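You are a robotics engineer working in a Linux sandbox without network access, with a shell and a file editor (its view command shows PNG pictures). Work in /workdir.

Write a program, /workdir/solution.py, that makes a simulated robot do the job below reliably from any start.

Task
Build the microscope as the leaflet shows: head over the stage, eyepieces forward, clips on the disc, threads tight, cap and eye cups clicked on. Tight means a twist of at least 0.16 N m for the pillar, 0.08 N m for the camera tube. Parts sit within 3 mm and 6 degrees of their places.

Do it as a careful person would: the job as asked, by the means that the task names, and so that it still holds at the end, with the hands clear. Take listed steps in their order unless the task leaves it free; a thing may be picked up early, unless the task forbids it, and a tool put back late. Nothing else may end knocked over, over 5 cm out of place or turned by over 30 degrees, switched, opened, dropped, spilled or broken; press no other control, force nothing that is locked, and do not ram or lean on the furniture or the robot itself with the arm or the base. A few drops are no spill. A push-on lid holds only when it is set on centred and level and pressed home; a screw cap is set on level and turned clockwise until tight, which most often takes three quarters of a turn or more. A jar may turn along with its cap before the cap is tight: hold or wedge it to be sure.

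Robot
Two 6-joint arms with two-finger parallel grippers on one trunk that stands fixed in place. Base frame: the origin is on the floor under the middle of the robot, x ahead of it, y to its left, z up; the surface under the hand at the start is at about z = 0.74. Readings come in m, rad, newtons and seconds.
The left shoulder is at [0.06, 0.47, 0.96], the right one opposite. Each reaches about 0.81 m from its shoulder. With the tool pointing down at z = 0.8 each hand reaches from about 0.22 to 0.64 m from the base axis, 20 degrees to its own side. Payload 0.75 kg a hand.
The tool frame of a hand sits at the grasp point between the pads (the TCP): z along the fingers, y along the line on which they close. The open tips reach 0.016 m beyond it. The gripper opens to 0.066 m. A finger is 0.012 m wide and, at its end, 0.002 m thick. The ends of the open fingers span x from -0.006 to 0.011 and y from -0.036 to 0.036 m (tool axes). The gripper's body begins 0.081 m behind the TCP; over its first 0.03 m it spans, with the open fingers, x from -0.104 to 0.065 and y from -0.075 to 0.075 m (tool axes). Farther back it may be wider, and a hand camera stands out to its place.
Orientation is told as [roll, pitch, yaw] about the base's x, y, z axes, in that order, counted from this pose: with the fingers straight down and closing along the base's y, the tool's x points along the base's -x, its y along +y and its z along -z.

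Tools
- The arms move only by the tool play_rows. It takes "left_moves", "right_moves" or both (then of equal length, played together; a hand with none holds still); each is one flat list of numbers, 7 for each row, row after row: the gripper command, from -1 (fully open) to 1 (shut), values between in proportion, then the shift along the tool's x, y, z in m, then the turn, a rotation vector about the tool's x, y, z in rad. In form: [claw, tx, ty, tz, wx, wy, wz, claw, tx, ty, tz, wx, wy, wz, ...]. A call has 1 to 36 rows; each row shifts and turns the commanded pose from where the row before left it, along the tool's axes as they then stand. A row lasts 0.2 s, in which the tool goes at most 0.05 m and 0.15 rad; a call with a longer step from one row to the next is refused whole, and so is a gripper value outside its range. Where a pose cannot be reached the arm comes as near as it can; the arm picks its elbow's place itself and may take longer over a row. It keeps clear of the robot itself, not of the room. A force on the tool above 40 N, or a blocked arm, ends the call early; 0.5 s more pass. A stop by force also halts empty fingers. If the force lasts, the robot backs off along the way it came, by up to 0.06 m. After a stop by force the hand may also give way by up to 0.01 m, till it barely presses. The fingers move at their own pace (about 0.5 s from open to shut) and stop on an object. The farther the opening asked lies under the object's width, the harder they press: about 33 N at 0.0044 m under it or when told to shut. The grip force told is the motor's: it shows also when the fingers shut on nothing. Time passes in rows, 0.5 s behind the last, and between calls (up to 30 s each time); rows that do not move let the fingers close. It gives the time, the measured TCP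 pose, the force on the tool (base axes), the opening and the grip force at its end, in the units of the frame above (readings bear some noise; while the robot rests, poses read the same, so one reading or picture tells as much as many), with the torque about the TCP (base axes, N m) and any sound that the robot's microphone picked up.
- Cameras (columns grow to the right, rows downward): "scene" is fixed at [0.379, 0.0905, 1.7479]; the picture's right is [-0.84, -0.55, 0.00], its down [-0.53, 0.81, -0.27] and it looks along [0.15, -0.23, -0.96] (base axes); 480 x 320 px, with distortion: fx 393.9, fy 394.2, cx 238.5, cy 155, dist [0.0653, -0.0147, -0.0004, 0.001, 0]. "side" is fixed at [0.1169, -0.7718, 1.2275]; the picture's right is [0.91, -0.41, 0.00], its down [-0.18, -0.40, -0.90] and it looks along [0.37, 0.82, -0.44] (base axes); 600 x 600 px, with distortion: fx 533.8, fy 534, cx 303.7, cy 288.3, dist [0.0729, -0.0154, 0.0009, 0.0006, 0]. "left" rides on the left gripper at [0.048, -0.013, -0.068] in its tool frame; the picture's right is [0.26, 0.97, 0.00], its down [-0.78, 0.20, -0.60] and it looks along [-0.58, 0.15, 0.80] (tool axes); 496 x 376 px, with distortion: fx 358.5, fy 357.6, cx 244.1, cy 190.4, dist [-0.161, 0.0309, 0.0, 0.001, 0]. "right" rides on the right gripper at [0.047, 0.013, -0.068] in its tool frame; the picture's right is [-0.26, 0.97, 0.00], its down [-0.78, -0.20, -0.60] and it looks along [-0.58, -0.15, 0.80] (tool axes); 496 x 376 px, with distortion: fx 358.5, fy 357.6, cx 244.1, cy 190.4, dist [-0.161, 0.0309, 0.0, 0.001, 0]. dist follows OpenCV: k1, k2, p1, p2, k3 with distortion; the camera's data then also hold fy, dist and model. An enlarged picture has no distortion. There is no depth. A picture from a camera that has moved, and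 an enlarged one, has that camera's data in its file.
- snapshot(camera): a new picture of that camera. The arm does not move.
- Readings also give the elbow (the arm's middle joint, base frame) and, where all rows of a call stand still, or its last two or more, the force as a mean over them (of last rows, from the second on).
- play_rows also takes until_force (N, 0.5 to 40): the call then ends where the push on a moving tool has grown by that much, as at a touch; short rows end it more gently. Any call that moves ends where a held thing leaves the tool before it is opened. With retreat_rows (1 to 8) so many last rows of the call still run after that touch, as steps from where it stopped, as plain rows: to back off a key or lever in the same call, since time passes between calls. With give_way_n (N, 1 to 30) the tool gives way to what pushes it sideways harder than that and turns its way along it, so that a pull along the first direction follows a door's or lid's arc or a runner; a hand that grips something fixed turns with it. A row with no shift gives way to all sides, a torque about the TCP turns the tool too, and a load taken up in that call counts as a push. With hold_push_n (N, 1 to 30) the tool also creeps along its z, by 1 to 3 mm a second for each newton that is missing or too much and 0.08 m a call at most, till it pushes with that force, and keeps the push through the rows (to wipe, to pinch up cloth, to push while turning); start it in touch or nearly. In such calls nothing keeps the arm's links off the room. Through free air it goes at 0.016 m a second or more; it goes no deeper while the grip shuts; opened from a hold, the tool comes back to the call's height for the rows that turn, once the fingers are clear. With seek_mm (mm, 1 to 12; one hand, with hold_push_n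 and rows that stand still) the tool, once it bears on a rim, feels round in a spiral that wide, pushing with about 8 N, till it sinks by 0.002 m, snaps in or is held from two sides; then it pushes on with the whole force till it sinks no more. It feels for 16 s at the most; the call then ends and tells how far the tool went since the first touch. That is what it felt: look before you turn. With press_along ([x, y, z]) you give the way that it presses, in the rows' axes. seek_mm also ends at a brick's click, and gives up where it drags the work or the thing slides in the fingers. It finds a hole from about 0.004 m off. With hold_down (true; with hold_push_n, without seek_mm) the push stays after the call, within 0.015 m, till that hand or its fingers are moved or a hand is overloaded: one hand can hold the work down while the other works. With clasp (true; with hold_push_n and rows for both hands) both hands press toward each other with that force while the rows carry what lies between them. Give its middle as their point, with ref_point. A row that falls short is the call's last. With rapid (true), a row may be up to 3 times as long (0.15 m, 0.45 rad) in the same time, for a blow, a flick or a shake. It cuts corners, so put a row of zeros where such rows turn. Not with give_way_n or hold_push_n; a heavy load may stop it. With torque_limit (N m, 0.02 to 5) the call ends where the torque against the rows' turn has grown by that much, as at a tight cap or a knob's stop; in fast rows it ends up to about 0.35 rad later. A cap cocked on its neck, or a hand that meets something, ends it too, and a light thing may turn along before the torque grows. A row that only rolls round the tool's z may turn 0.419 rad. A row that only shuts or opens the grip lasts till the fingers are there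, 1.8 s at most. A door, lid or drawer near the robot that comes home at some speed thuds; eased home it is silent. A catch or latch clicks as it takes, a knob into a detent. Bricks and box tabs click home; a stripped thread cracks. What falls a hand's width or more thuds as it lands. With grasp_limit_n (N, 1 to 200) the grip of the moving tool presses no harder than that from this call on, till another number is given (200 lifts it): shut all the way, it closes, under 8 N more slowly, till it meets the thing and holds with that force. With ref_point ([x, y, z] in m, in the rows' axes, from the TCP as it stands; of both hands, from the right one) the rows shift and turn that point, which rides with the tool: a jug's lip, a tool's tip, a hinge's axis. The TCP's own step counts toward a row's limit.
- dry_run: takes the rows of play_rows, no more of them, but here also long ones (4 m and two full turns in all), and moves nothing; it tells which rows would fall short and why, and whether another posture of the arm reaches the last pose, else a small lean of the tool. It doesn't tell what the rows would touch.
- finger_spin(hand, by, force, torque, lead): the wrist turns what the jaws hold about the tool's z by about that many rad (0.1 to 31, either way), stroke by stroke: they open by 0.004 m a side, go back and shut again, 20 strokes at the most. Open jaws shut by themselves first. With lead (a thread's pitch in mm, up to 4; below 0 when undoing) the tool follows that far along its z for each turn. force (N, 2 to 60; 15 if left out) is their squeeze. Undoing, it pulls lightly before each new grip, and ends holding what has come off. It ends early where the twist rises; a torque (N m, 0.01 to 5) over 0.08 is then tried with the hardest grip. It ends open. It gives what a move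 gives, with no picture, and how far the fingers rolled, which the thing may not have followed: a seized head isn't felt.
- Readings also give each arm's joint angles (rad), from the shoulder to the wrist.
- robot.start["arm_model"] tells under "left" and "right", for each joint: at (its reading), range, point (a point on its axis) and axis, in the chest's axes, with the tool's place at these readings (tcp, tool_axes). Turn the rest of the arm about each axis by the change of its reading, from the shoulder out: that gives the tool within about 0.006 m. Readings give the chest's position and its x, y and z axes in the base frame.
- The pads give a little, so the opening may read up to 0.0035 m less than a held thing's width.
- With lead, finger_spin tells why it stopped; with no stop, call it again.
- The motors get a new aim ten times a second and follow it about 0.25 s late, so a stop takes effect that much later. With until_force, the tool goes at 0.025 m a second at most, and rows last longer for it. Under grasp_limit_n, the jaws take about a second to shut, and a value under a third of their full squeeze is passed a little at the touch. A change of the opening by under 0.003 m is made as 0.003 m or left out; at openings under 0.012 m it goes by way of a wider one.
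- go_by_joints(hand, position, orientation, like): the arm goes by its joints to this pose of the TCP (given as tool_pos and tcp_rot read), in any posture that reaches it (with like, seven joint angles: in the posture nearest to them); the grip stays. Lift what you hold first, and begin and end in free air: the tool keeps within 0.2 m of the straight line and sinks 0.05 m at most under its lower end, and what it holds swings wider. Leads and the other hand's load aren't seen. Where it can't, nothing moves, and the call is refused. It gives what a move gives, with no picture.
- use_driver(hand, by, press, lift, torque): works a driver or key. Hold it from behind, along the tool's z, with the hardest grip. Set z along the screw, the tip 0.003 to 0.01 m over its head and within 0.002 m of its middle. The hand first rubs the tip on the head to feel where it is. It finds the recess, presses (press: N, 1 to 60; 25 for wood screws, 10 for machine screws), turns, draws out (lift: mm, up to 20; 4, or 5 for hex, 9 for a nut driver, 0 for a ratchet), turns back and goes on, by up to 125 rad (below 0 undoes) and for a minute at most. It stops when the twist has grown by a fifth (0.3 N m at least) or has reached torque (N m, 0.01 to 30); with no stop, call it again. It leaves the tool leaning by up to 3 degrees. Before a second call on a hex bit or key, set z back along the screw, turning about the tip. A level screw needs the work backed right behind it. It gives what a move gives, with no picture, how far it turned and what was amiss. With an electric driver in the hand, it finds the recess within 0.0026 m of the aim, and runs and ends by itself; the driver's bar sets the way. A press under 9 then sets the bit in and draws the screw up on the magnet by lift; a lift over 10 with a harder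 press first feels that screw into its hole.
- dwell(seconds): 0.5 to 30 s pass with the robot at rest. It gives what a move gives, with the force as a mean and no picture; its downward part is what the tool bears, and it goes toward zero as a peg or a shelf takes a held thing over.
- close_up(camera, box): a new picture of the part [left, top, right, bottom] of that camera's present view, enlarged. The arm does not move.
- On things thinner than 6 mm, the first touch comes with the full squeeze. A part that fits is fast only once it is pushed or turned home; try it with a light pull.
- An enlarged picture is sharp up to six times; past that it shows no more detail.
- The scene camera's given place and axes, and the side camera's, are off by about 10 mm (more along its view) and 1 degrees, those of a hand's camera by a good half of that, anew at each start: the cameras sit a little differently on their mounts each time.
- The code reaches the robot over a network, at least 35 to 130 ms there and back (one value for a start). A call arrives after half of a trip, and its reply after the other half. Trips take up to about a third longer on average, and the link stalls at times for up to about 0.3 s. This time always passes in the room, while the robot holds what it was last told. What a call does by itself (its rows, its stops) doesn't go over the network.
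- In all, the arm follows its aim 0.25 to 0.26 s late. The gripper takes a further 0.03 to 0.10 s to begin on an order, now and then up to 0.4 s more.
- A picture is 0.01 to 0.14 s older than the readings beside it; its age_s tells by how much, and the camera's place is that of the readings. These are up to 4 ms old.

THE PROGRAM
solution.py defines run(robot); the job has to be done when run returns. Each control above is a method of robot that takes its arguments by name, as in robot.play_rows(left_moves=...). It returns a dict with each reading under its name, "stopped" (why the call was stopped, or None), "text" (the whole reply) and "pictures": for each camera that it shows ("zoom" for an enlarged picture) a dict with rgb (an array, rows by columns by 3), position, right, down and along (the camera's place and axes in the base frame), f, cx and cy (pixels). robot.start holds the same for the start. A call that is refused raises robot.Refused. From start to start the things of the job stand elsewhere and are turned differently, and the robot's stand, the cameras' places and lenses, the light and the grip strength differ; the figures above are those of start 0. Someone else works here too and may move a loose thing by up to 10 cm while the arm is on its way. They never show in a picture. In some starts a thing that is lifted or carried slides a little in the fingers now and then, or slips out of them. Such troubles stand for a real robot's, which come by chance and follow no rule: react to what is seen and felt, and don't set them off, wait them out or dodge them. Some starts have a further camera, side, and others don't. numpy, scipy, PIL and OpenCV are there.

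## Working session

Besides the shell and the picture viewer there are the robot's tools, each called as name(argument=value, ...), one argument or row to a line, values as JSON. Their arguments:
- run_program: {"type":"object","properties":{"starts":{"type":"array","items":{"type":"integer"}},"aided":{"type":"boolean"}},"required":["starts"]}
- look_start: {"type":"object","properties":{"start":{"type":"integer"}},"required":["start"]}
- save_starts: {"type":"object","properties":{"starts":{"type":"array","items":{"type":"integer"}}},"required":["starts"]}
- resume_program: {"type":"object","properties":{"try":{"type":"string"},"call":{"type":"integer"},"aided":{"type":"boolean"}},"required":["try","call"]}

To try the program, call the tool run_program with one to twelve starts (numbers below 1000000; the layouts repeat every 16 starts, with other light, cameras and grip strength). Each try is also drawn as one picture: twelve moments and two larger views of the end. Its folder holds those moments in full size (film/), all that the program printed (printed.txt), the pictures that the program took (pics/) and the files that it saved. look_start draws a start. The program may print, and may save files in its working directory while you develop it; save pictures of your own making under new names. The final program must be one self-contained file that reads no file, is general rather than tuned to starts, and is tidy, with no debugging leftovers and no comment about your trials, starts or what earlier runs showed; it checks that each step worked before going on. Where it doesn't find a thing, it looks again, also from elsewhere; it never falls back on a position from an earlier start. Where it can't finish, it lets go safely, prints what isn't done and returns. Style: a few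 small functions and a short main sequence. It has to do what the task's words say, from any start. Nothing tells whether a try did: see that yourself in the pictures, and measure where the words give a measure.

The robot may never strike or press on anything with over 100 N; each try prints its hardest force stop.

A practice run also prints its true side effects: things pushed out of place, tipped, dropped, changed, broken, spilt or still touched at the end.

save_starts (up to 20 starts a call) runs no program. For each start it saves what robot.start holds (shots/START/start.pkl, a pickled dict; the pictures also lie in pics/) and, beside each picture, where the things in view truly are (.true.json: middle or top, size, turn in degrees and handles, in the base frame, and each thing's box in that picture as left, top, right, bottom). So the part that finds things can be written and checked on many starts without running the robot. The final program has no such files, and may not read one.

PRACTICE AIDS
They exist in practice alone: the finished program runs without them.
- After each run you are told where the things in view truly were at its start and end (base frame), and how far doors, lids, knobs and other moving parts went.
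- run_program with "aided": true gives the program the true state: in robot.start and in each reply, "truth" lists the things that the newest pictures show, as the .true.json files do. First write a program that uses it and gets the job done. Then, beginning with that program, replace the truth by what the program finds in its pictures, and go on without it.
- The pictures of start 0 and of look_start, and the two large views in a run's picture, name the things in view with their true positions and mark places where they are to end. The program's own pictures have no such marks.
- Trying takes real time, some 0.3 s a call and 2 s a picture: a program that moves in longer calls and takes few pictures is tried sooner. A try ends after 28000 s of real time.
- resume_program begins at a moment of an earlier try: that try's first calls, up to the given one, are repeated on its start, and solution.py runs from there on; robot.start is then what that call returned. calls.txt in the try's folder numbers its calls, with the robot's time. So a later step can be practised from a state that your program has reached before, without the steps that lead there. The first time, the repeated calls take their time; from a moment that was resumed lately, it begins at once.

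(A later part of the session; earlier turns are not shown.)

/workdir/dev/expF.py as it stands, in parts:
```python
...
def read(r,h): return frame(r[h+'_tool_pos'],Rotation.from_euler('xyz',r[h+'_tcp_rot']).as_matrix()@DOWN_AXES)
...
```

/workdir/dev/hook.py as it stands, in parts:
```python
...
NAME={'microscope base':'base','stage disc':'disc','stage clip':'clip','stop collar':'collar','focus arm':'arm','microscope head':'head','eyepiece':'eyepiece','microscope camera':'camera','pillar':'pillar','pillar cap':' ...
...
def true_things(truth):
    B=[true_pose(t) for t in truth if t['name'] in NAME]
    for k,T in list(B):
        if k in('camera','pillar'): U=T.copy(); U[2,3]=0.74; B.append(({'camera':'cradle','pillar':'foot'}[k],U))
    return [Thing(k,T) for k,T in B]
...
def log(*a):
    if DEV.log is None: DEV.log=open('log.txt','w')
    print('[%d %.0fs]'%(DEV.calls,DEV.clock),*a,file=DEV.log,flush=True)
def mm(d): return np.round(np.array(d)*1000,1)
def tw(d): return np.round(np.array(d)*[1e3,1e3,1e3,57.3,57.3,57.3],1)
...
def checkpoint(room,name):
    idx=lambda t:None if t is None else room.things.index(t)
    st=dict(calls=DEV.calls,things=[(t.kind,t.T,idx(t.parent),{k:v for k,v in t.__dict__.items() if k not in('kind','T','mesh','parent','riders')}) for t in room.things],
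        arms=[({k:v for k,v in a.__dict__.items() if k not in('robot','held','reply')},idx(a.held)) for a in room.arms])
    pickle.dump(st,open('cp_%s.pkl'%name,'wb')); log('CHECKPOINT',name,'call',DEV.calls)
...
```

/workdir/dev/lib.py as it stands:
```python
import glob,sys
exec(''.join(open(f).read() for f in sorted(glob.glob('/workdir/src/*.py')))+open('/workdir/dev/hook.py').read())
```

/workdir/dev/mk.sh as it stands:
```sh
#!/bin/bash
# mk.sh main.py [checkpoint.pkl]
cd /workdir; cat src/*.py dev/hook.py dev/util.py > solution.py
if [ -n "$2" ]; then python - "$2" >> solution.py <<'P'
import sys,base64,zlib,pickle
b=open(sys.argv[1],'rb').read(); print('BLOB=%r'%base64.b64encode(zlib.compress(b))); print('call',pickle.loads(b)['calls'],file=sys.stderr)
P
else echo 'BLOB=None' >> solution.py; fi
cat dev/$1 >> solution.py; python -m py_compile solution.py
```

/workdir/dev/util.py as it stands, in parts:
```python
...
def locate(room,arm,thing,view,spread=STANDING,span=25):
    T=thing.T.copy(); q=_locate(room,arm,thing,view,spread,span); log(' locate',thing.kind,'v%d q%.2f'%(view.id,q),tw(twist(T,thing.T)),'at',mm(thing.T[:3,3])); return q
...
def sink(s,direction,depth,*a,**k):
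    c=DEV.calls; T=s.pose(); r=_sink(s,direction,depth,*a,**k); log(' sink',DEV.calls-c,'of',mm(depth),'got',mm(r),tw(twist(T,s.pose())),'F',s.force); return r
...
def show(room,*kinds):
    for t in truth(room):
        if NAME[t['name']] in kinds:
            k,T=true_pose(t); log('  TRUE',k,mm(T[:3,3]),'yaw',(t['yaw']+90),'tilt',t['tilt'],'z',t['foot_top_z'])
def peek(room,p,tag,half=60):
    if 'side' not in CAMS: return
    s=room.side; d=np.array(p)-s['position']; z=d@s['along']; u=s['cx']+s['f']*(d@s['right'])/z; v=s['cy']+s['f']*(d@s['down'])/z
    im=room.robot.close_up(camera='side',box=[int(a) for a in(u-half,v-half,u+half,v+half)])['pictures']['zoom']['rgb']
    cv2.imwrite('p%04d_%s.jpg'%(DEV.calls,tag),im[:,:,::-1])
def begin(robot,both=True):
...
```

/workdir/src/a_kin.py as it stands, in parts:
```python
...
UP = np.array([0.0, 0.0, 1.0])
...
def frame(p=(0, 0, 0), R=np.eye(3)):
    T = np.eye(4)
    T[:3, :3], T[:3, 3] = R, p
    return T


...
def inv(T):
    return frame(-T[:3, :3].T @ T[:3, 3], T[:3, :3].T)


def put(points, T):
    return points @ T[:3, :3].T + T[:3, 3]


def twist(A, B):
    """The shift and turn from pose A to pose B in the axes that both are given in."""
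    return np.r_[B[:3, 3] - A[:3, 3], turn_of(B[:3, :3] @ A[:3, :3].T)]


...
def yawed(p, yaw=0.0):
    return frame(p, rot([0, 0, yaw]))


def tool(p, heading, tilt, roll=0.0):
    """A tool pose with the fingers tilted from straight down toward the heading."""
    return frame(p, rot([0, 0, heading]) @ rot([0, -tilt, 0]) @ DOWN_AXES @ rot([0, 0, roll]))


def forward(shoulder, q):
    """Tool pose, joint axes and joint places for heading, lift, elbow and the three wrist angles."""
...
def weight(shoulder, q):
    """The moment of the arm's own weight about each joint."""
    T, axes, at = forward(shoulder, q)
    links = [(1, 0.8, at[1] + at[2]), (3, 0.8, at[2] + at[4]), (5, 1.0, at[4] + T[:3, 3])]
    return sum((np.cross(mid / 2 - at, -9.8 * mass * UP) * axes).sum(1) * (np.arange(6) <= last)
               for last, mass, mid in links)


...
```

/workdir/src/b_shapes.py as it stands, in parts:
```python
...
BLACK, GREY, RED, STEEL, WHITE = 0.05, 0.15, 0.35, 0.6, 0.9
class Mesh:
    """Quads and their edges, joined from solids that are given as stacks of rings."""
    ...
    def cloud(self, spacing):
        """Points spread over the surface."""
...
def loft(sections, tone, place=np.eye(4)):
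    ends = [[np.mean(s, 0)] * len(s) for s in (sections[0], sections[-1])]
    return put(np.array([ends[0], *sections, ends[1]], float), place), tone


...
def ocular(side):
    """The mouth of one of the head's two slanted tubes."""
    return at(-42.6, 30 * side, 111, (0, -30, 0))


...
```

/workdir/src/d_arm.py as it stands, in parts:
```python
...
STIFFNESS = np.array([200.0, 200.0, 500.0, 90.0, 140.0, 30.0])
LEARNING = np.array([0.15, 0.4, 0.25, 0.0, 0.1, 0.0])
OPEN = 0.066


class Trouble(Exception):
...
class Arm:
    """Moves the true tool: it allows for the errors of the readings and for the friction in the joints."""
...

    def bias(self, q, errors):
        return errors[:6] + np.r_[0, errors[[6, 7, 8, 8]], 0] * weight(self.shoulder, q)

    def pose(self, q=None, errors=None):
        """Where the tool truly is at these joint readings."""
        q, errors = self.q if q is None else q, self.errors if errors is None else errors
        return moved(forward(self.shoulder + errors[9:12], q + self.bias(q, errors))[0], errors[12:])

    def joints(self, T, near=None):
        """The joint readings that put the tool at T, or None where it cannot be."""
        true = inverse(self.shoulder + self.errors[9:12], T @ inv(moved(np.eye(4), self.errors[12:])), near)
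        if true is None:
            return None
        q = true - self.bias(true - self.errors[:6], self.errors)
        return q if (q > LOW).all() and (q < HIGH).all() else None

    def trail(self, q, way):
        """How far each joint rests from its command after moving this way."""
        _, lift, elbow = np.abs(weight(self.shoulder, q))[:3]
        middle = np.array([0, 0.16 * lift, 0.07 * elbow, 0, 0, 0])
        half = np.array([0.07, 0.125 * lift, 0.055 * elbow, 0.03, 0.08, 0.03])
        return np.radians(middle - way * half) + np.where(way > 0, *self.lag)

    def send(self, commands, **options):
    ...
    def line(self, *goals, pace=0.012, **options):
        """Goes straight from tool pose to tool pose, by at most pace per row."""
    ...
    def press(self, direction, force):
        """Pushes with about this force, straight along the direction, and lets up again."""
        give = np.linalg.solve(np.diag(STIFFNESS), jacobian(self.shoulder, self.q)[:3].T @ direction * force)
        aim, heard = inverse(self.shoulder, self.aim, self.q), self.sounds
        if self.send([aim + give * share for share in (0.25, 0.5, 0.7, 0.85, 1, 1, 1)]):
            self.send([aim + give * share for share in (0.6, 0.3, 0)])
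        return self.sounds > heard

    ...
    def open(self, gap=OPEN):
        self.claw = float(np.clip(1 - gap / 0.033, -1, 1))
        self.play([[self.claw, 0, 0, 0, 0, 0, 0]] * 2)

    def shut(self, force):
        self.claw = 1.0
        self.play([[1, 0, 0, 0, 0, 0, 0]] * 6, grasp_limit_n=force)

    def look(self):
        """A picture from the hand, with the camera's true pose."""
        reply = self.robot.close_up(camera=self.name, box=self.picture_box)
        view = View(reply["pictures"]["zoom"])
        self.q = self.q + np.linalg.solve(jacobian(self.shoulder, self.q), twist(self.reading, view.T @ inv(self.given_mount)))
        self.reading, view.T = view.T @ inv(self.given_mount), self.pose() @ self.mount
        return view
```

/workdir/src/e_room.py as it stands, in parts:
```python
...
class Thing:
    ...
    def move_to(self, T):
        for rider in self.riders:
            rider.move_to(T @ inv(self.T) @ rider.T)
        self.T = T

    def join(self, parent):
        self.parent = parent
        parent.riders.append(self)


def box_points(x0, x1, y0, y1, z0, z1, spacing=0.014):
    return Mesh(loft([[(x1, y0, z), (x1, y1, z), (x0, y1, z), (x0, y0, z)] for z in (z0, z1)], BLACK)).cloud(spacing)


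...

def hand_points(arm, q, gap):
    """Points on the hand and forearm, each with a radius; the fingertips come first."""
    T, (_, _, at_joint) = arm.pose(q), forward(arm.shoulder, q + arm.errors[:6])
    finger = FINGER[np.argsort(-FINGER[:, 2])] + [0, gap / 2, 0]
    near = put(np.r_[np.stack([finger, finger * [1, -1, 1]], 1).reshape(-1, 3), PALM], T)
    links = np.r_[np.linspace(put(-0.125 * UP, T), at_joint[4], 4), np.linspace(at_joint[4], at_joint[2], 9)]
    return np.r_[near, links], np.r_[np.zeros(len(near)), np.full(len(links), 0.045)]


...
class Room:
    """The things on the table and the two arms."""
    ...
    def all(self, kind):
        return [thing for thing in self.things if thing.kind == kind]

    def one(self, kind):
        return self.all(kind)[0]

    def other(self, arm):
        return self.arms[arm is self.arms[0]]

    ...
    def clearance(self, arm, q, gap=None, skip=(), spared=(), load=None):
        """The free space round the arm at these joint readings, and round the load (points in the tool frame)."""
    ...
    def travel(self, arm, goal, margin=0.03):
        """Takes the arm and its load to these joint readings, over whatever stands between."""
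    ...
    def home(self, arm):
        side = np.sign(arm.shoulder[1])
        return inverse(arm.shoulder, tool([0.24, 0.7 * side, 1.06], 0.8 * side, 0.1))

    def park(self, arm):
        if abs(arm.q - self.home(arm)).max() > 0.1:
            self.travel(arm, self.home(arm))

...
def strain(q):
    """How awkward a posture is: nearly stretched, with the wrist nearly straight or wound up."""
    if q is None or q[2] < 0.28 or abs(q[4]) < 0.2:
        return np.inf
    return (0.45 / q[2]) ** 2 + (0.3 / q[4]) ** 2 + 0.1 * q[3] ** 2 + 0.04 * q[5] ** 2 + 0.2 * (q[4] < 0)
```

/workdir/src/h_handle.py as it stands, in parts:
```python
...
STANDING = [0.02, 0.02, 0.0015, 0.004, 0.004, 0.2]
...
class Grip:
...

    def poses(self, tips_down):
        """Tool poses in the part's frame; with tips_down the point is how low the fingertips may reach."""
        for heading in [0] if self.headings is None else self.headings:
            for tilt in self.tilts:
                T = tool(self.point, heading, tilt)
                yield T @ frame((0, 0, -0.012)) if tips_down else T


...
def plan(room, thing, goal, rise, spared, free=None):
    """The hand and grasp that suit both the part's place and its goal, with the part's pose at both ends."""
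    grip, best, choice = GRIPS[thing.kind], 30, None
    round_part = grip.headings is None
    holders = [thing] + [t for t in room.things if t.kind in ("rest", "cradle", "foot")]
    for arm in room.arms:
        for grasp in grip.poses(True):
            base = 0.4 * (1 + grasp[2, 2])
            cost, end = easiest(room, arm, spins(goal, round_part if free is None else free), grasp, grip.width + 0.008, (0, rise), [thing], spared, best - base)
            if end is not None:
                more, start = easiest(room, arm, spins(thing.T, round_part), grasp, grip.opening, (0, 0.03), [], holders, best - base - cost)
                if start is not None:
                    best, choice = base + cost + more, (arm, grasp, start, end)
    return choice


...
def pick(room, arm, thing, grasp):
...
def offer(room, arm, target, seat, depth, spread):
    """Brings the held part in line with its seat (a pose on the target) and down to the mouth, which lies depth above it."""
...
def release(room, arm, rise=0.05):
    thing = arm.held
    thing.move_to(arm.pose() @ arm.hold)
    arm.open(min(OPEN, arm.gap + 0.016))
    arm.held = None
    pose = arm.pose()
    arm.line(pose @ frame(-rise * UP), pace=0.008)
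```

View /workdir/pics/a.png

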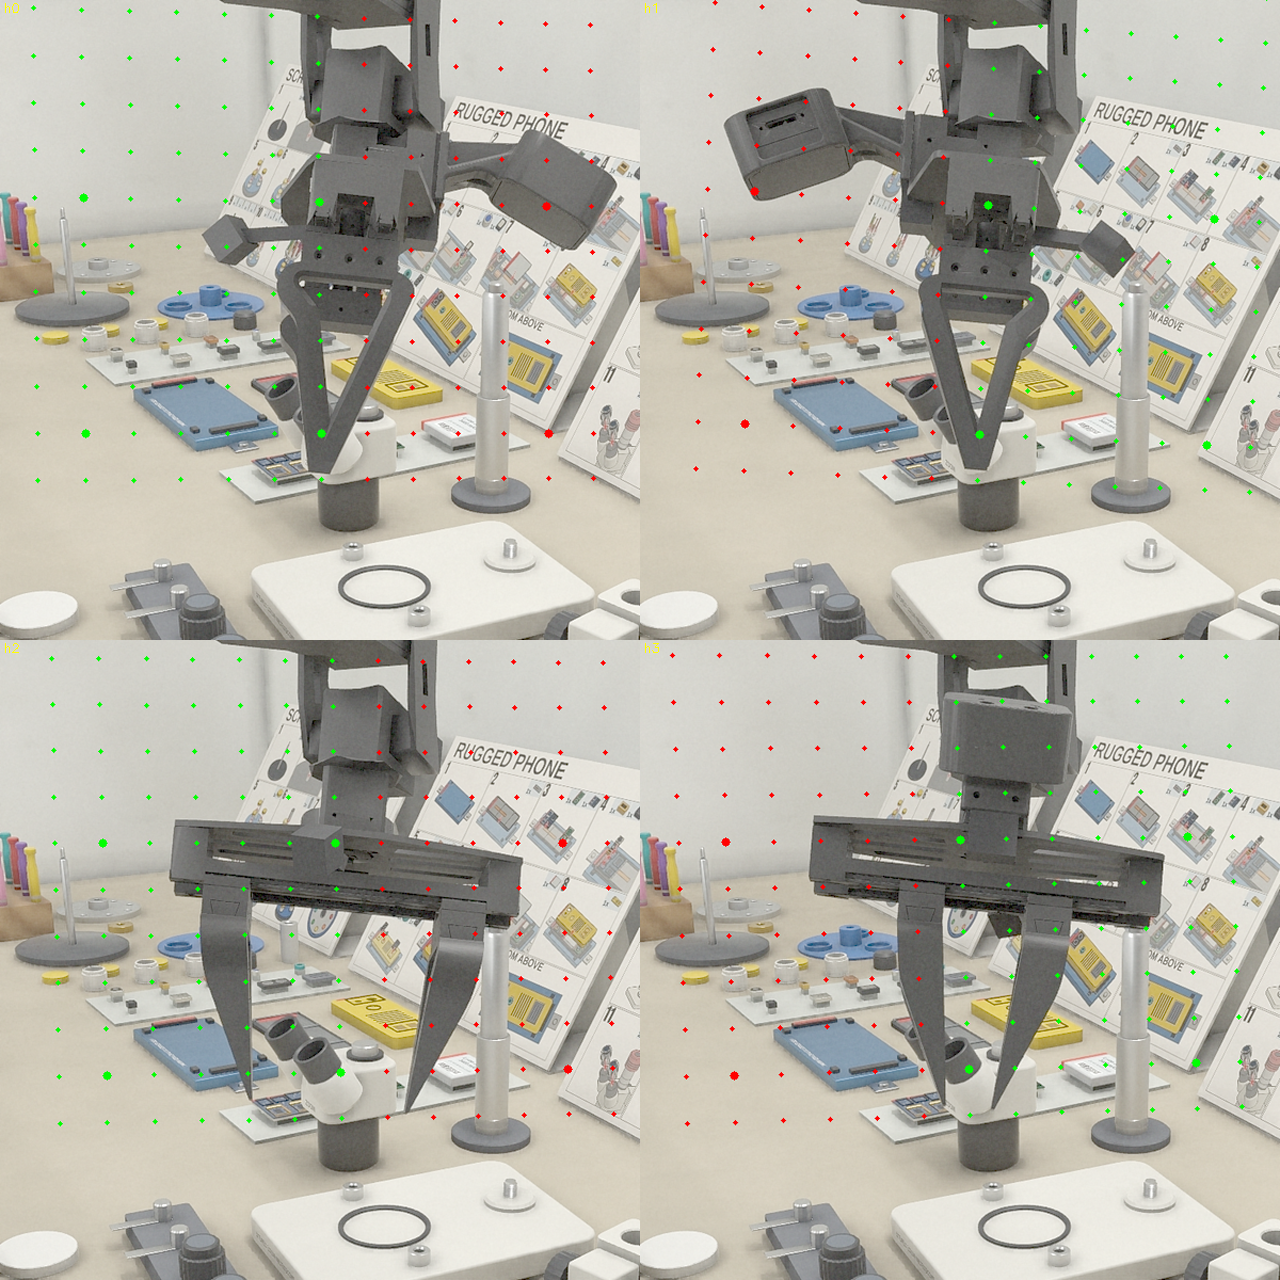

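```bash
cd /workdir; python - <<'E'
import re
s=open('src/e_room.py').read()
a=s.index('def box_points'); b=s.index('def hand_points')
s=s[:a]+'''def solid_points(spacing, *sections):
    """Points on a solid that is given by sections (x0, x1, y0, y1, z at x0, z at x1)."""
    return Mesh(loft([[(x1, y0, z1), (x1, y1, z1), (x0, y1, z0), (x0, y0, z0)] for x0, x1, y0, y1, z0, z1 in sections], BLACK)).cloud(spacing)


FINGER = np.r_[solid_points(0.005, (-23, 15, 5, 23, -34, -34), (-5, 5, 0, 2, 16, 16)),
               solid_points(0.012, (-30, 23, 6, 28, -78, -78), (-30, 23, 6, 28, -52, -52), (-23, 15, 5, 23, -34, -34))]
PALM = np.r_[solid_points(0.014, (-36, 29, -75, 75, -118, -118), (-30, 23, -75, 75, -78, -78)),
             solid_points(0.012, (38, 61, -24, 24, -90, -80), (38, 52, -24, 24, -76, -66)),
             solid_points(0.014, (-115, -76, -26, 26, -129, -145), (-101, -40, -26, 26, -94, -118))]


'''+s[b:]
open('src/e_room.py','w').write(s)
s=open('src/h_handle.py').read()
s=s.replace('''    def poses(self, tips_down):
        """Tool poses in the part's frame; with tips_down the point is how low the fingertips may reach."""
        for heading in [0] if self.headings is None else self.headings:
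            for tilt in self.tilts:
                T = tool(self.point, heading, tilt)
                yield T @ frame((0, 0, -0.012)) if tips_down else T
''','''    def poses(self):
        """Tool poses in the part's frame, each with a cost for the hand's tilt and for its camera's slant."""
        for heading in [0] if self.headings is None else self.headings:
            for tilt in self.tilts:
                for roll, slant in ((0, tilt + 0.63), (np.pi, abs(tilt - 0.63)))[:1 + (tilt > 0)]:
                    yield 0.5 * (1 - np.cos(tilt)) + (slant / 1.2) ** 4, tool(self.point, heading, tilt, roll) @ frame(-0.012 * UP)
''')
s=s.replace('''        for grasp in grip.poses(True):
            base = 0.4 * (1 + grasp[2, 2])
''','''        for base, grasp in sorted(grip.poses(), key=lambda pose: pose[0]):
''')
open('src/h_handle.py','w').write(s)
E
cat > dev/cover.py <<'E'
exec(open('dev/lib.py').read())
import json
class Fake:
    def __init__(s,n): s.start=pickle.load(open('shots/%d/start.pkl'%n,'rb'))
def M(x=0,y=0,z=0,yaw=0): return yawed(np.array([x,y,z])/1000,np.radians(yaw))
def setup(n):
    room=Room(Fake(n)); tr={}
    for f in glob.glob('shots/%d/pics/*.true.json'%n):
        j=json.load(open(f)); j=j if isinstance(j,list) else j.get('things',j.get('truth'))
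        for t in j:
            if t['name'] in NAME: tr[(t['name'],tuple(t['centre']))]=t
    room.things=true_things(tr.values())
    for a in room.arms: a.q=room.home(a); a.reading=a.pose()
    return room
def steps(room):
    o=room.one; base=o('base'); L=[('disc',base,M(-28,0,22),.003),('clip',base,M(-28,53.5,23,-90),.008),('clip',base,M(-28,-53.5,23,90),.008),('pillar',base,M(72,0,24),.015),
      ('collar','pillar',M(0,0,83),.095),('arm','pillar',M(0,0,97),.081),('cap','pillar',M(0,0,170),.008),('head','arm',M(-100,0,-28),.046),('tube','head',M(9,0,88),.009),('camera','tube',M(0,0,26),.018)]
    for s in (1,-1):
        U=ocular(s).copy(); U[:3,3]/=1000; L.append(('eyepiece','head',U@M(0,0,-18.6),.019))
    L+=[('cup','eyepiece',M(0,0,34.6),.008)]*2
    return L
if __name__=='__main__':
  for n in map(int,sys.argv[1:]):
    room=setup(n); out=[]; used=[]
    for kind,target,seat,depth in steps(room):
        c=[t for t in room.all(kind) if t.parent is None]
        if not c: out.append(kind+':missing'); continue
        thing=c[0]
        if isinstance(target,str):
            target=[t for t in room.all(target) if not(kind=='cup' and t.riders)]
            if not target: continue
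            target=target[0]
        ch=plan(room,thing,target.T@seat,depth+.012,[target],True if kind in('arm',) else None)
        if ch:
            arm,g,s,e=ch; qs=arm.joints(s@g),arm.joints(e@g)
            out.append('%s:%s%d%s%s%s(%.1f)'%(kind[:3],arm.name[0].upper(),round(np.degrees(np.arccos(-g[2,2]))),'^' if g[2,0]>.01 else '','f' if qs[0][4]<0 else '','F' if qs[1][4]<0 else '',max(map(strain,qs))))
        else: out.append(kind[:3]+':NONE')
        thing.move_to(target.T@seat); thing.join(target)
    print(n,' '.join(out),flush=True)
E
(time python dev/cover.py 0 1 2 3 4 5 6 7) > /tmp/a 2>&1 & python dev/cover.py 8 9 10 11 12 13 14 15 > /tmp/b 2>&1; wait; cat /tmp/a /tmp/b
```

```text
0 dis:R30^(0.6) cli:L30^(0.8) cli:R10^(0.6) pil:L70^(1.6) col:R40^(0.8) arm:R40^(0.8) cap:R40^(0.9) hea:L40(0.7) tub:R30^(0.7) cam:R50^(0.9) eye:R20^(0.5) eye:R0(0.3) cup:R30^(0.5) cup:R20^(0.4)
1 dis:R20^(0.5) cli:L40^(0.7) cli:R10(0.3) pil:L70^(1.7) col:R40^(0.7) arm:R35^(0.8) cap:R40^(0.7) hea:L40(0.7) tub:R30^(0.6) cam:R50^(0.8) eye:R10(0.3) eye:R0(0.3) cup:R20^(0.5) cup:R30^(0.3)
2 dis:L20^(0.7) cli:L10^(0.7) cli:L30^(0.9) pil:L60^(1.2) col:L40^(1.0) arm:NONE cap:L40^(1.3) hea:L30(0.4) tub:L30^(0.8) cam:R50^(0.9) eye:L0(0.3) eye:L10(0.4) cup:R30^(0.7) cup:R30^(0.5)
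3 dis:L30^(0.9) cli:L30^(0.7) cli:R0(0.3) pil:L80^(1.6) col:R30^(0.8) arm:R35^(0.7) cap:R40^(0.6) hea:L40(0.9) tub:R40^(0.5) cam:R50^(0.9) eye:R20^(0.5) eye:R0(0.3) cup:R30^(0.4) cup:R20^(0.4)
4 dis:R10(0.5) cli:L30^(0.6) cli:R10(0.3) pil:L70^(1.0) col:R30^(0.8) arm:R35^(1.2) cap:R40^(0.7) hea:L40(1.0) tub:R30^(0.6) cam:R40^(0.6) eye:R20^(0.4) eye:R0(0.3) cup:R20^(0.5) cup:R20^(0.3)
5 dis:R30^(0.5) cli:R20(0.8) cli:R10(0.4) pil:NONE col:R40^(0.9) arm:R40^(0.8) cap:R40^(0.9) hea:R40(0.6) tub:R30^(0.6) cam:R50^(0.7) eye:R0(0.4) eye:R0(0.3) cup:R30^(0.4) cup:R10^(0.3)
6 dis:R30^(0.8) cli:L30^(0.7) cli:R10(0.4) pil:L70^(1.2) col:R40^(0.9) arm:R45^(1.1) cap:R40^(1.2) hea:L40(0.8) tub:R30^(0.7) cam:R50^(0.6) eye:R10(0.4) eye:R0(0.3) cup:R20^(0.6) cup:R20^(0.4)
7 dis:R30^(0.7) cli:R10(0.5) cli:R0(0.3) pil:L70^(1.5) col:R30^(0.6) arm:R30^(0.7) cap:R40^(0.6) hea:L40(0.8) tub:R30^(0.5) cam:R50^(0.9) eye:R10^(0.3) eye:R10^(0.3) cup:R20^(0.4) cup:R10^(0.2)

real	1m39.441s
user	1m38.997s
sys	0m0.068s
8 dis:R30^(0.6) cli:L30^(0.7) cli:R10(0.4) pil:L70^(1.3) col:R40(0.7) arm:R45^(2.2) cap:R40(1.1) hea:L40(1.1) tub:R40^(0.6) cam:R50^(0.6) eye:R0(0.4) eye:R0(0.3) cup:R20^(0.4) cup:R10^(0.3)
9 dis:R30^(0.6) cli:L30^(0.7) cli:R10(0.4) pil:L60^(2.1) col:R40(0.7) arm:R45^(0.9) cap:R40^(1.6) hea:L40(0.6) tub:R40^(0.6) cam:R50^(0.9) eye:R0(0.5) eye:R0(0.3) cup:R20^(0.5) cup:R0(0.3)
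10 dis:R30^(0.7) cli:L30^(0.8) cli:R10(0.5) pil:L70^(1.3) col:R50f(0.8) arm:R45^(1.0) cap:R50(0.7) hea:NONE tub:R40^(0.6) cam:R50^(0.7) eye:R0(0.3) eye:R0(0.3) cup:R20^(0.4) cup:R10^(0.3)
11 dis:R30^(0.5) cli:L30^(0.8) cli:R10(0.4) pil:L70^(1.2) col:R40^(1.0) arm:R45^(1.2) cap:R40^(1.4) hea:NONE tub:R30^(0.6) cam:R50^(0.7) eye:R0(0.3) eye:R10^(0.3) cup:R20^(0.3) cup:R10^(0.3)
12 dis:R30^(1.0) cli:R10(0.5) cli:R0(0.3) pil:L60^(1.5) col:R30^(0.7) arm:R30^(0.7) cap:R40^(0.6) hea:R30(0.8) tub:R20^(0.5) cam:R40^(0.7) eye:R10^(0.3) eye:R10^(0.3) cup:R20^(0.3) cup:R10^(0.2)
13 dis:R20^(0.5) cli:L30^(0.7) cli:R10(0.4) pil:L70^(1.1) col:R40^(0.7) arm:R35^(1.4) cap:R40^(0.7) hea:L40(1.4) tub:R30^(0.6) cam:R50^(0.8) eye:R0(0.4) eye:R0(0.2) cup:R20^(0.4) cup:R10^(0.3)
14 dis:R30^(0.6) cli:R20^(0.6) cli:R10^(0.5) pil:L60^(1.1) col:R40^(0.8) arm:R35^(0.8) cap:R40^(0.7) hea:L40(0.7) tub:R30^(0.5) cam:R50^(0.7) eye:R0(0.3) eye:R10^(0.2) cup:R20^(0.4) cup:R10^(0.3)
15 dis:R20^(0.5) cli:L30^(0.9) cli:R10(0.4) pil:L60(1.9) col:R40^(0.7) arm:R35^(0.8) cap:R40^(0.7) hea:NONE tub:R30^(0.5) cam:R50^(0.9) eye:R0(0.3) eye:R10^(0.3) cup:R20^(0.4) cup:R10^(0.3)
```

```bash
cd /workdir; python - <<'E'
import pickle
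print([(n,'side' in pickle.load(open('shots/%d/start.pkl'%n,'rb'))['pictures']) for n in range(16)])
E
cat >> dev/util.py <<'E'
def bring(room,thing,target,seat,depth,spread=STANDING,free=None,extra=.004):
    arm,grasp,start,end=plan(room,thing,target.T@seat,depth+.012,[target],free)
    room.park(room.other(arm)); thing.T=start; seat=inv(target.T)@end
    pick(room,arm,thing,grasp)
    show(room,thing.kind)
    goal,axis=offer(room,arm,target,seat,depth,spread)
    peek(room,(goal@arm.hold)[:3,3]+axis*depth,'mouth')
    show(room,thing.kind,target.kind)
    arm.sink(-axis,depth+extra)
    show(room,thing.kind,target.kind)
    peek(room,(goal@arm.hold)[:3,3]+axis*depth,'in')
    return arm,axis
def arc(room,arm,thing,grasp,gap):
    best=run=[]; near=None
    out=np.arctan2(*(thing.T[:3,3]-arm.shoulder)[1::-1])
    for a in out+np.radians(np.arange(120,-121,-8)):
        T=yawed(thing.T[:3,3],a)@grasp; q=arm.joints(T,near)
        ok=strain(q)<3 and room.clearance(arm,q,gap,[thing])>.006
        if not ok: run=[]; near=None; continue
        if near is not None and abs(q-near).max()>.45: run=[]
        run=run+[a]; near=q
        if len(run)>len(best): best=run
    return best
E
cat > dev/m4.py <<'E'
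def main(robot):
    room=begin(robot); base=room.one('base'); P=room.one('pillar')
    arm,axis=bring(room,P,base,M(72,0,24),.015)
    P.T=arm.pose()@arm.hold
    for k in range(1,4):
        try: arm.line(frame(P.T[:3,3])@yawed((0,0,0),-.12*k)@frame(-P.T[:3,3])@P.T@inv(arm.hold))
        except Trouble as e: log(e); break
        log('turned',k,arm.force,arm.torque); show(room,'pillar','base')
    release(room,arm); show(room,'pillar','base'); P.join(base); P.T=base.T@M(72,0,24)
    peek(room,P.T[:3,3],'free',30)
    checkpoint(room,'onstud')
    room.park(arm); arm=room.arms[0]
    opts=[]
    for h in (.07,.15):
      for t in range(30,91,10):
        for r in (0,np.pi):
            g=tool((0,0,h),0,np.radians(t),r)@frame(-.008*UP); A=arc(room,arm,P,g,.045); opts.append((len(A),h,t,r,g,A))
    log([(o[0],o[1],o[2],round(o[3])) for o in opts])
    n,h,t,r,g,A=max([o for o in opts if o[1]==.07],key=lambda o:o[0]); log(n,h,t,r)
    at_=lambda a:yawed(P.T[:3,3],a)@g
    mid=A[len(A)//2]; arm.open(.05)
    room.travel(arm,arm.joints(at_(mid)@frame(-.05*UP)))
    locate(room,arm,base,arm.look(),span=10)
    arm.line(at_(mid)); arm.line(*[at_(a) for a in A[:len(A)//2][::-1]],pace=.03)
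    for k in range(12):
        arm.shut(40); log('shut',mm(arm.gap),arm.reply['right_gripper_force'],arm.force,arm.torque)
        ok=arm.line(*[at_(a) for a in A[1:]],pace=.03); log('stroke',k,ok,tw(twist(arm.pose(),at_(A[-1]))),arm.force,arm.torque); show(room,'pillar','base')
        arm.open(.045)
        if k%3==0: peek(room,P.T[:3,3],'s%d'%k,15)
        locate(room,arm,base,arm.look(),[.003,.003,.001,.003,.003,.05],span=0)
        arm.line(*[at_(a) for a in A[::-1][1:]],pace=.03)
    arm.line(arm.pose()@frame(-.05*UP)); checkpoint(room,'screwed')
E
dev/mk.sh m4.py
```

```text
[(0, True), (1, True), (2, True), (3, True), (4, True), (5, True), (6, True), (7, True), (8, True), (9, True), (10, True), (11, True), (12, True), (13, True), (14, True), (15, True)]
```

run_program(
  starts=[4],
  aided=true,
)

```text
start 4: the program ran to its end; ended at 313 s after 192 calls; force stops 0; side effects: none; picture: runs/019_start4/film.png
truly, at the start (base frame, m): microscope base middle [0.507, -0.052, 0.759], turned -94.0 degrees; stage disc middle [0.266, 0.066, 0.744], turned -88.0 degrees; stage clip middle [0.339, 0.054, 0.759], turned 174.0 degrees; stage clip middle [0.335, 0.008, 0.759], turned 174.0 degrees; stop collar middle [0.266, -0.06, 0.747], turned -91.0 degrees; focus arm middle [0.532, -0.208, 0.766], turned -76.0 degrees; microscope head middle [0.523, 0.112, 0.8], turned -93.0 degrees; eyepiece middle [0.345, -0.051, 0.765], turned -96.0 degrees; eyepiece middle [0.339, -0.111, 0.765], turned -96.0 degrees; microscope camera middle [0.656, -0.223, 0.767], turned -93.0 degrees; pillar middle [0.661, 0.095, 0.837], turned -53.0 degrees; pillar cap middle [0.359, -0.184, 0.748], turned -83.0 degrees; eye cup middle [0.239, -0.165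, 0.748], turned -67.0 degrees; eye cup middle [0.253, -0.246, 0.748], turned -98.0 degrees; camera tube middle [0.367, -0.259, 0.762], turned -97.0 degrees; eyepiece rest middle [0.347, -0.031, 0.748], turned -96.0 degrees
truly, at the end (base frame, m): microscope base middle [0.508, -0.052, 0.759], turned -94.0 degrees; stage disc middle [0.266, 0.066, 0.744], turned -88.0 degrees; stage clip middle [0.339, 0.054, 0.759], turned 174.0 degrees; stage clip middle [0.335, 0.008, 0.759], turned 174.0 degrees; stop collar middle [0.266, -0.06, 0.747], turned -91.0 degrees; focus arm middle [0.532, -0.208, 0.766], turned -76.0 degrees; microscope head middle [0.523, 0.112, 0.8], turned -93.0 degrees; eyepiece middle [0.345, -0.051, 0.765], turned -96.0 degrees; eyepiece middle [0.339, -0.111, 0.765], turned -96.0 degrees; microscope camera middle [0.656, -0.223, 0.767], turned -93.0 degrees; pillar middle [0.58, -0.057, 0.856], turned -27.0 degrees; pillar cap middle [0.359, -0.184, 0.748], turned -83.0 degrees; eye cup middle [0.239, -0.165, 0.748], turned -67.0 degrees; eye cup middle [0.253, -0.246, 0.748], turned -98.0 degrees; camera tube middle [0.367, -0.259, 0.762], turned -97.0 degrees; camera rest middle [0.656, -0.223, 0.75], turned -93.0 degrees
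```

```bash
cd /workdir; cat $(ls -d runs/* | tail -1)/log.txt | cut -c1-200
```

```text
[4 6s] ['base', 'disc', 'clip', 'clip', 'collar', 'arm', 'head', 'eyepiece', 'eyepiece', 'camera', 'pillar', 'cap', 'cup', 'cup', 'tube', 'cradle', 'foot']
[22 52s] errors [ 0.54  0.01 -0.11 -1.63  0.73  2.69 -0.02  0.01  0.33] [ 1.5 -0.9  0.4] [ 4.  -0.2 -0.1  0.1  0.1  0. ]
[41 96s] errors [-1.31 -0.1   0.23  4.68  3.05 -2.59 -0.01 -0.08 -0.22] [12.1 -7.4 -1.3] [ 3.7  0.3 -0.2  0.  -0.1  0.2]
[41 96s] CHECKPOINT cal call 41
[41 96s] plan pillar left tilt 60.0 q [-21.  69.  41. -65.  43. -95.] [-54.  70.  35.  60.  34. 105.] cpu 0.6
[45 108s]  locate pillar v20 q0.67 [ 1.2 -3.   0.1  0.  -0.  -0. ] at [662.2  92.  748.1]
[47 109s]  locate pillar v21 q0.62 [-0.8  0.7  0.2 -0.  -0.1 -0. ] at [661.4  92.7 748.2]
[60 120s]  feed 12 miss [-0.4  1.   0.6] [-0.4 -0.1  0.1] F [-7.1  3.1  0.6]
[63 124s]  hold pillar v22 q0.38 [-0.2 -0.5  0.3 -0.3  0.   0. ] gap 21.1
[65 124s]   TRUE pillar [660.  96. 772.] yaw 37.0 tilt 1 z [0.772, 0.95]
[68 135s]  hold pillar v23 q0.47 [ 0.3  0.2  0.2  0.1 -0.1 -0. ] gap 21.1
[68 135s]  locate base v23 q0.59 [ 0.2 -2.4  1.  -0.   0.  -2.4] at [507.2 -54.4 741. ]
[70 137s]  feed 1 miss [-1.3 -1.7 -6.4] [ 0.1 -0.3 -0.2] F [ 0.8 -1.3 -1.5]
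[71 137s]  hold pillar v24 q0.47 [ 0.2 -0.   0.  -0.  -0.1  0. ] gap 21.1
[71 137s]  locate base v24 q0.47 [-0.7  0.2  0.1 -0.  -0.   0. ] at [506.5 -54.2 741.1]
[73 139s]  feed 2 miss [-0.7 -1.4  2.2] [-0.2 -0.5 -0.2] F [-0.8  0.8 -1. ]
[76 139s]   TRUE base [507. -52. 740.] yaw -4.0 tilt 0 z [0.74, 0.779]
[76 139s]   TRUE pillar [578. -60. 779.] yaw 83.0 tilt 1 z [0.779, 0.958]
[79 142s]  sink 3 of 19.0 got 0.0 [-0.4 -1.3 -0.  -0.1 -0.7 -0.3] F [-2.6  3.4  2.5]
[81 142s]   TRUE base [507. -52. 740.] yaw -4.0 tilt 0 z [0.74, 0.779]
[81 142s]   TRUE pillar [578. -61. 779.] yaw 83.0 tilt 1 z [0.779, 0.957]
[83 144s] turned 1 [ 5.2 -5.6 -3.4] [0.08 0.05 0.04]
[85 144s]   TRUE base [507. -52. 740.] yaw -4.0 tilt 0 z [0.74, 0.779]
[85 144s]   TRUE pillar [578. -61. 779.] yaw 76.0 tilt 0 z [0.779, 0.957]
[86 145s] turned 2 [ 3.3 -5.3 -4.5] [0.07 0.02 0.03]
[88 145s]   TRUE base [507. -52. 740.] yaw -4.0 tilt 0 z [0.74, 0.779]
[88 145s]   TRUE pillar [579. -61. 779.] yaw 69.0 tilt 1 z [0.779, 0.957]
[89 146s] turned 3 [ 4.  -6.  -3.7] [0.11 0.   0.  ]
[91 146s]   TRUE base [507. -52. 740.] yaw -4.0 tilt 0 z [0.74, 0.779]
[91 146s]   TRUE pillar [579. -59. 778.] yaw 63.0 tilt 1 z [0.778, 0.956]
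[95 149s]   TRUE base [507. -52. 740.] yaw -4.0 tilt 0 z [0.74, 0.779]
[95 149s]   TRUE pillar [579. -57. 772.] yaw 63.0 tilt 0 z [0.772, 0.95]
[96 149s] CHECKPOINT onstud call 96
[98 161s] [(13, 0.07, 30, 0), (6, 0.07, 30, 3), (15, 0.07, 40, 0), (7, 0.07, 40, 3), (6, 0.07, 50, 0), (6, 0.07, 50, 3), (7, 0.07, 60, 0), (7, 0.07, 60, 3), (15, 0.07, 70, 0), (7, 0.07, 70, 3), (14, 0
[98 161s] 15 0.07 40 0
[101 170s]  locate base v25 q0.92 [-0.2 -0.  -0.   0.  -0.   2.4] at [506.3 -54.3 741. ]
[104 175s] shut 27.2 33.0 [3.2 0.5 4.6] [-0.21  0.13  0.02]
[105 179s] stroke 0 True [ 2.  -1.8  0.5 -0.3 -0.2 -0.4] [-5.4 -7.3  2. ] [0.06 0.04 0.05]
[107 179s]   TRUE base [507. -52. 740.] yaw -4.0 tilt 0 z [0.74, 0.779]
[107 179s]   TRUE pillar [579. -57. 771.] yaw -48.0 tilt 0 z [0.771, 0.949]
[110 181s]  locate base v26 q0.80 [ 0.4  1.1 -0.2  0.   0.  -0.2] at [506.7 -53.2 740.9]
[112 187s] shut 27.2 32.8 [-6.2 -3.3  0.3] [-0.03  0.05 -0.05]
[113 191s] stroke 1 True [ 1.3 -0.3  3.5 -0.1 -0.5 -0. ] [-6.  -7.5  0.9] [0.17 0.12 0.05]
[115 191s]   TRUE base [507. -52. 740.] yaw -4.0 tilt 0 z [0.74, 0.779]
[115 191s]   TRUE pillar [579. -57. 771.] yaw 202.0 tilt 0 z [0.771, 0.949]
[117 192s]  locate base v27 q0.83 [-0.1 -0.  -0.1  0.   0.  -0. ] at [506.6 -53.2 740.7]
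[119 198s] shut 27.2 32.8 [-7.8 -3.1  0.2] [ 0.01 -0.17 -0.1 ]
[120 202s] stroke 2 True [ 0.5 -0.6  0.9 -0.3 -0.1  0.3] [-6.4 -7.5 -0.3] [0.18 0.05 0.07]
[122 202s]   TRUE base [507. -52. 740.] yaw -4.0 tilt 0 z [0.74, 0.779]
[122 202s]   TRUE pillar [579. -57. 770.] yaw 86.0 tilt 0 z [0.77, 0.948]
[124 204s]  locate base v28 q0.80 [-0.  -0.1 -0.1  0.   0.   0.1] at [506.6 -53.3 740.7]
[126 210s] shut 27.0 32.8 [-6.3 -4.4  1.7] [-0.08  0.04 -0.03]
[127 214s] stroke 3 True [ 1.5 -1.1  1.3 -0.2 -0.2  0.1] [-7.6 -8.   0.5] [0.05 0.11 0.04]
[129 214s]   TRUE base [507. -52. 740.] yaw -4.0 tilt 0 z [0.74, 0.779]
[129 214s]   TRUE pillar [579. -57. 770.] yaw -26.0 tilt 0 z [0.77, 0.948]
[132 215s]  locate base v29 q0.81 [ 0.1  0.1 -0.1  0.   0.  -0. ] at [506.7 -53.2 740.6]
[134 221s] shut 27.0 33.1 [-7.2 -4.7  0.3] [-0.03  0.09 -0.01]
[135 225s] stroke 4 True [ 0.8 -0.5 -0.2 -0.2 -0.2 -0.1] [-6.5 -8.2  1.4] [ 0.01 -0.08  0.08]
[137 225s]   TRUE base [507. -52. 740.] yaw -4.0 tilt 0 z [0.74, 0.779]
[137 225s]   TRUE pillar [579. -57. 769.] yaw 222.0 tilt 0 z [0.769, 0.947]
[139 227s]  locate base v30 q0.84 [ 0.2 -0.2 -0.   0.  -0.   0. ] at [506.9 -53.4 740.5]
[141 233s] shut 27.2 32.8 [-8.5 -3.3  2. ] [-0.05  0.09 -0.06]
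[142 237s] stroke 5 True [ 0.7 -1.   0.  -0.3 -0.3  0.3] [ -9.6 -10.1   3.3] [-0.06  0.11  0.05]
[144 237s]   TRUE base [507. -52. 740.] yaw -4.0 tilt 0 z [0.74, 0.779]
[144 237s]   TRUE pillar [579. -57. 769.] yaw 109.0 tilt 0 z [0.769, 0.947]
[146 238s]  locate base v31 q0.86 [ 0.5 -0.1  0.   0.  -0.  -0. ] at [507.4 -53.6 740.6]
[148 244s] shut 27.2 32.6 [-6.  -4.2  3.3] [-0.16  0.03  0.09]
[149 248s] stroke 6 True [ 1.2 -0.8 -0.3 -0.1 -0.2 -0.1] [-8.7 -8.5  2.6] [-0.05  0.23  0.09]
[151 248s]   TRUE base [507. -52. 740.] yaw -4.0 tilt 0 z [0.74, 0.779]
[151 248s]   TRUE pillar [579. -57. 768.] yaw -5.0 tilt 0 z [0.768, 0.946]
[154 250s]  locate base v32 q0.85 [-0.6 -0.2 -0.1  0.   0.   0. ] at [506.8 -53.8 740.5]
[156 256s] shut 27.0 32.9 [ 1.1 -0.9  5.9] [-0.21  0.08  0.03]
[157 260s] stroke 7 True [ 0.4 -1.   1.6 -0.5 -0.   0.2] [-6.4 -7.2  0.3] [ 0.08 -0.14  0.09]
[159 260s]   TRUE base [508. -52. 740.] yaw -4.0 tilt 0 z [0.74, 0.779]
[159 260s]   TRUE pillar [579. -57. 768.] yaw 242.0 tilt 0 z [0.768, 0.946]
[161 261s]  locate base v33 q0.80 [ 0.7  0.2 -0.   0.  -0.  -0. ] at [507.5 -53.5 740.5]
[163 268s] shut 27.2 33.1 [-7.7 -3.8  2. ] [-0.08  0.11 -0.03]
[164 272s] stroke 8 True [ 0.8 -0.9 -0.2 -0.2 -0.1  0.2] [-9.2 -8.7  3.1] [-0.03  0.11  0.04]
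[166 272s]   TRUE base [508. -52. 740.] yaw -4.0 tilt 0 z [0.74, 0.779]
[166 272s]   TRUE pillar [580. -57. 767.] yaw 130.0 tilt 0 z [0.767, 0.945]
[168 273s]  locate base v34 q0.82 [ 0.9 -0.2  0.1 -0.  -0.   0.2] at [508.3 -53.7 740.6]
[170 279s] shut 27.2 33.0 [-0.2 -0.2  4.8] [-0.15  0.2   0.09]
[171 283s] stroke 9 True [-2.3  0.3 -1.7  0.2  0.3 -0.3] [-5.1 -7.6  1.4] [-0.01 -0.07  0.39]
[173 283s]   TRUE base [508. -52. 740.] yaw -4.0 tilt 0 z [0.74, 0.779]
[173 283s]   TRUE pillar [580. -57. 767.] yaw 63.0 tilt 0 z [0.767, 0.945]
[176 284s]  locate base v35 q0.84 [-0.6  0.4 -0.1  0.   0.  -0.1] at [507.8 -53.4 740.5]
[178 290s] shut 27.0 33.0 [-8.9 -5.4  0.7] [-0.02 -0.25 -0.26]
[179 294s] stroke 10 True [-2.6  0.5 -0.1  0.2  0.1 -0.4] [-4.4 -5.2  0.4] [ 0.   -0.04  0.39]
[181 294s]   TRUE base [508. -52. 740.] yaw -4.0 tilt 0 z [0.74, 0.779]
[181 294s]   TRUE pillar [580. -57. 767.] yaw 63.0 tilt 0 z [0.767, 0.945]
[183 296s]  locate base v36 q0.84 [ 0.1 -0.1 -0.   0.   0.  -0. ] at [507.9 -53.4 740.4]
[185 302s] shut 27.0 32.7 [-9.6 -4.9  1.2] [ 0.   -0.11 -0.16]
[186 306s] stroke 11 True [-0.3 -0.4 -1.3  0.2 -0.1 -0.6] [-4.3 -6.2  0.3] [-0.09  0.01  0.33]
[188 306s]   TRUE base [508. -52. 740.] yaw -4.0 tilt 0 z [0.74, 0.779]
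[188 306s]   TRUE pillar [580. -57. 767.] yaw 63.0 tilt 0 z [0.767, 0.945]
[190 307s]  locate base v37 q0.86 [ 0.1 -0.5  0.1 -0.  -0.  -0. ] at [508.  -53.9 740.5]
[192 313s] CHECKPOINT screwed call 192
```

```bash
cd /workdir
python - <<'E'
s=open('src/d_arm.py').read()
s=s.replace('''    def bias(self, q, errors):
        return errors[:6] + np.r_[0, errors[[6, 7, 8, 8]], 0] * weight(self.shoulder, q)
''','''    def burden(self, q):
        """The moment of the held part's weight about each joint."""
        if self.held is None:
            return np.zeros(6)
        T, axes, places = forward(self.shoulder, q)
        return (np.cross(put(self.held.mesh.middle, T @ self.hold) - places, -9.8 * MASS.get(self.held.kind, 0.02) * UP) * axes).sum(1)

    def bias(self, q, errors):
        return errors[:6] + np.r_[0, errors[[6, 7, 8, 8]], 0] * (weight(self.shoulder, q) + self.burden(q))
''')
s=s.replace('''        _, lift, elbow = np.abs(weight(self.shoulder, q))[:3]
        middle = np.array([0, 0.16 * lift, 0.07 * elbow, 0, 0, 0])
        half = np.array([0.07, 0.125 * lift, 0.055 * elbow, 0.03, 0.08, 0.03])
        return np.radians(middle - way * half) + np.where(way > 0, *self.lag)
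''','''        own, burden = weight(self.shoulder, q), self.burden(q)
        middle = np.array([0, 0.16, 0.07, 0, 0, 0]) * abs(own)
        half = [0.07, 0, 0, 0.03, 0.08, 0.03] + np.array([0, 0.125, 0.055, 0, 0, 0]) * abs(own + burden)
        return np.radians(middle - way * half) + burden / STIFFNESS + np.where(way > 0, *self.lag)
''')
s=s.replace("OPEN = 0.066\n",'OPEN = 0.066\nMASS = {"pillar": 0.25, "arm": 0.2, "head": 0.3, "camera": 0.06, "eyepiece": 0.04}\n')
open('src/d_arm.py','w').write(s)
s=open('dev/util.py').read()
s=s.replace('''    pick(room,arm,thing,grasp)
    show(room,thing.kind)
    goal''','''    pick(room,arm,thing,grasp)
    log('lifted F',arm.force,arm.torque,'lag',np.degrees(arm.lag))
    show(room,thing.kind)
    goal''')
s+='''
_ru=Arm.run_up
def run_up(s,goal,direction,distance=.014):
    r=_ru(s,goal,direction,distance); log(' run_up off',mm(s.pose()[:3,3]-(goal[:3,3]-distance*s.course[0])),'F',s.force); return r
Arm.run_up=run_up
def step(room,thing,target,seat,depth,forces=(8,16,24),spread=None,**k):
    arm,axis=bring(room,thing,target,seat,depth,spread or [.003,.003,.002,.004,.004,.01],**k)
    for f in forces:
        T=arm.pose(); c=arm.press(-axis,f); log('press',f,'click',c,tw(twist(T,arm.pose())),arm.force); show(room,thing.kind)
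        if c: break
    release(room,arm); thing.join(target)
    locate(room,arm,thing,arm.look(),[.003]*3+[.05,.05,.05],0); log('SEAT',tw(twist(np.eye(4),inv(target.T@seat)@thing.T)))
    show(room,thing.kind,target.kind); peek(room,thing.T[:3,3],'end'+thing.kind,35); checkpoint(room,thing.kind)
'''
open('dev/util.py','w').write(s)
E
cat > dev/m5.py <<'E'
def main(robot):
    room=begin(robot); o=room.one; base=o('base'); P=o('pillar'); P.T=base.T@M(72,0,27)
    step(room,o('collar'),P,M(0,0,83),.095,(8,16))
    step(room,o('arm'),P,M(0,0,97),.081,(8,16))
    step(room,o('cap'),P,M(0,0,170),.008)
    step(room,o('head'),o('arm'),M(-100,0,-28),.046,(8,16))
E
dev/mk.sh m5.py runs/019_start4/cp_screwed.pkl
```

```text
call 192
```

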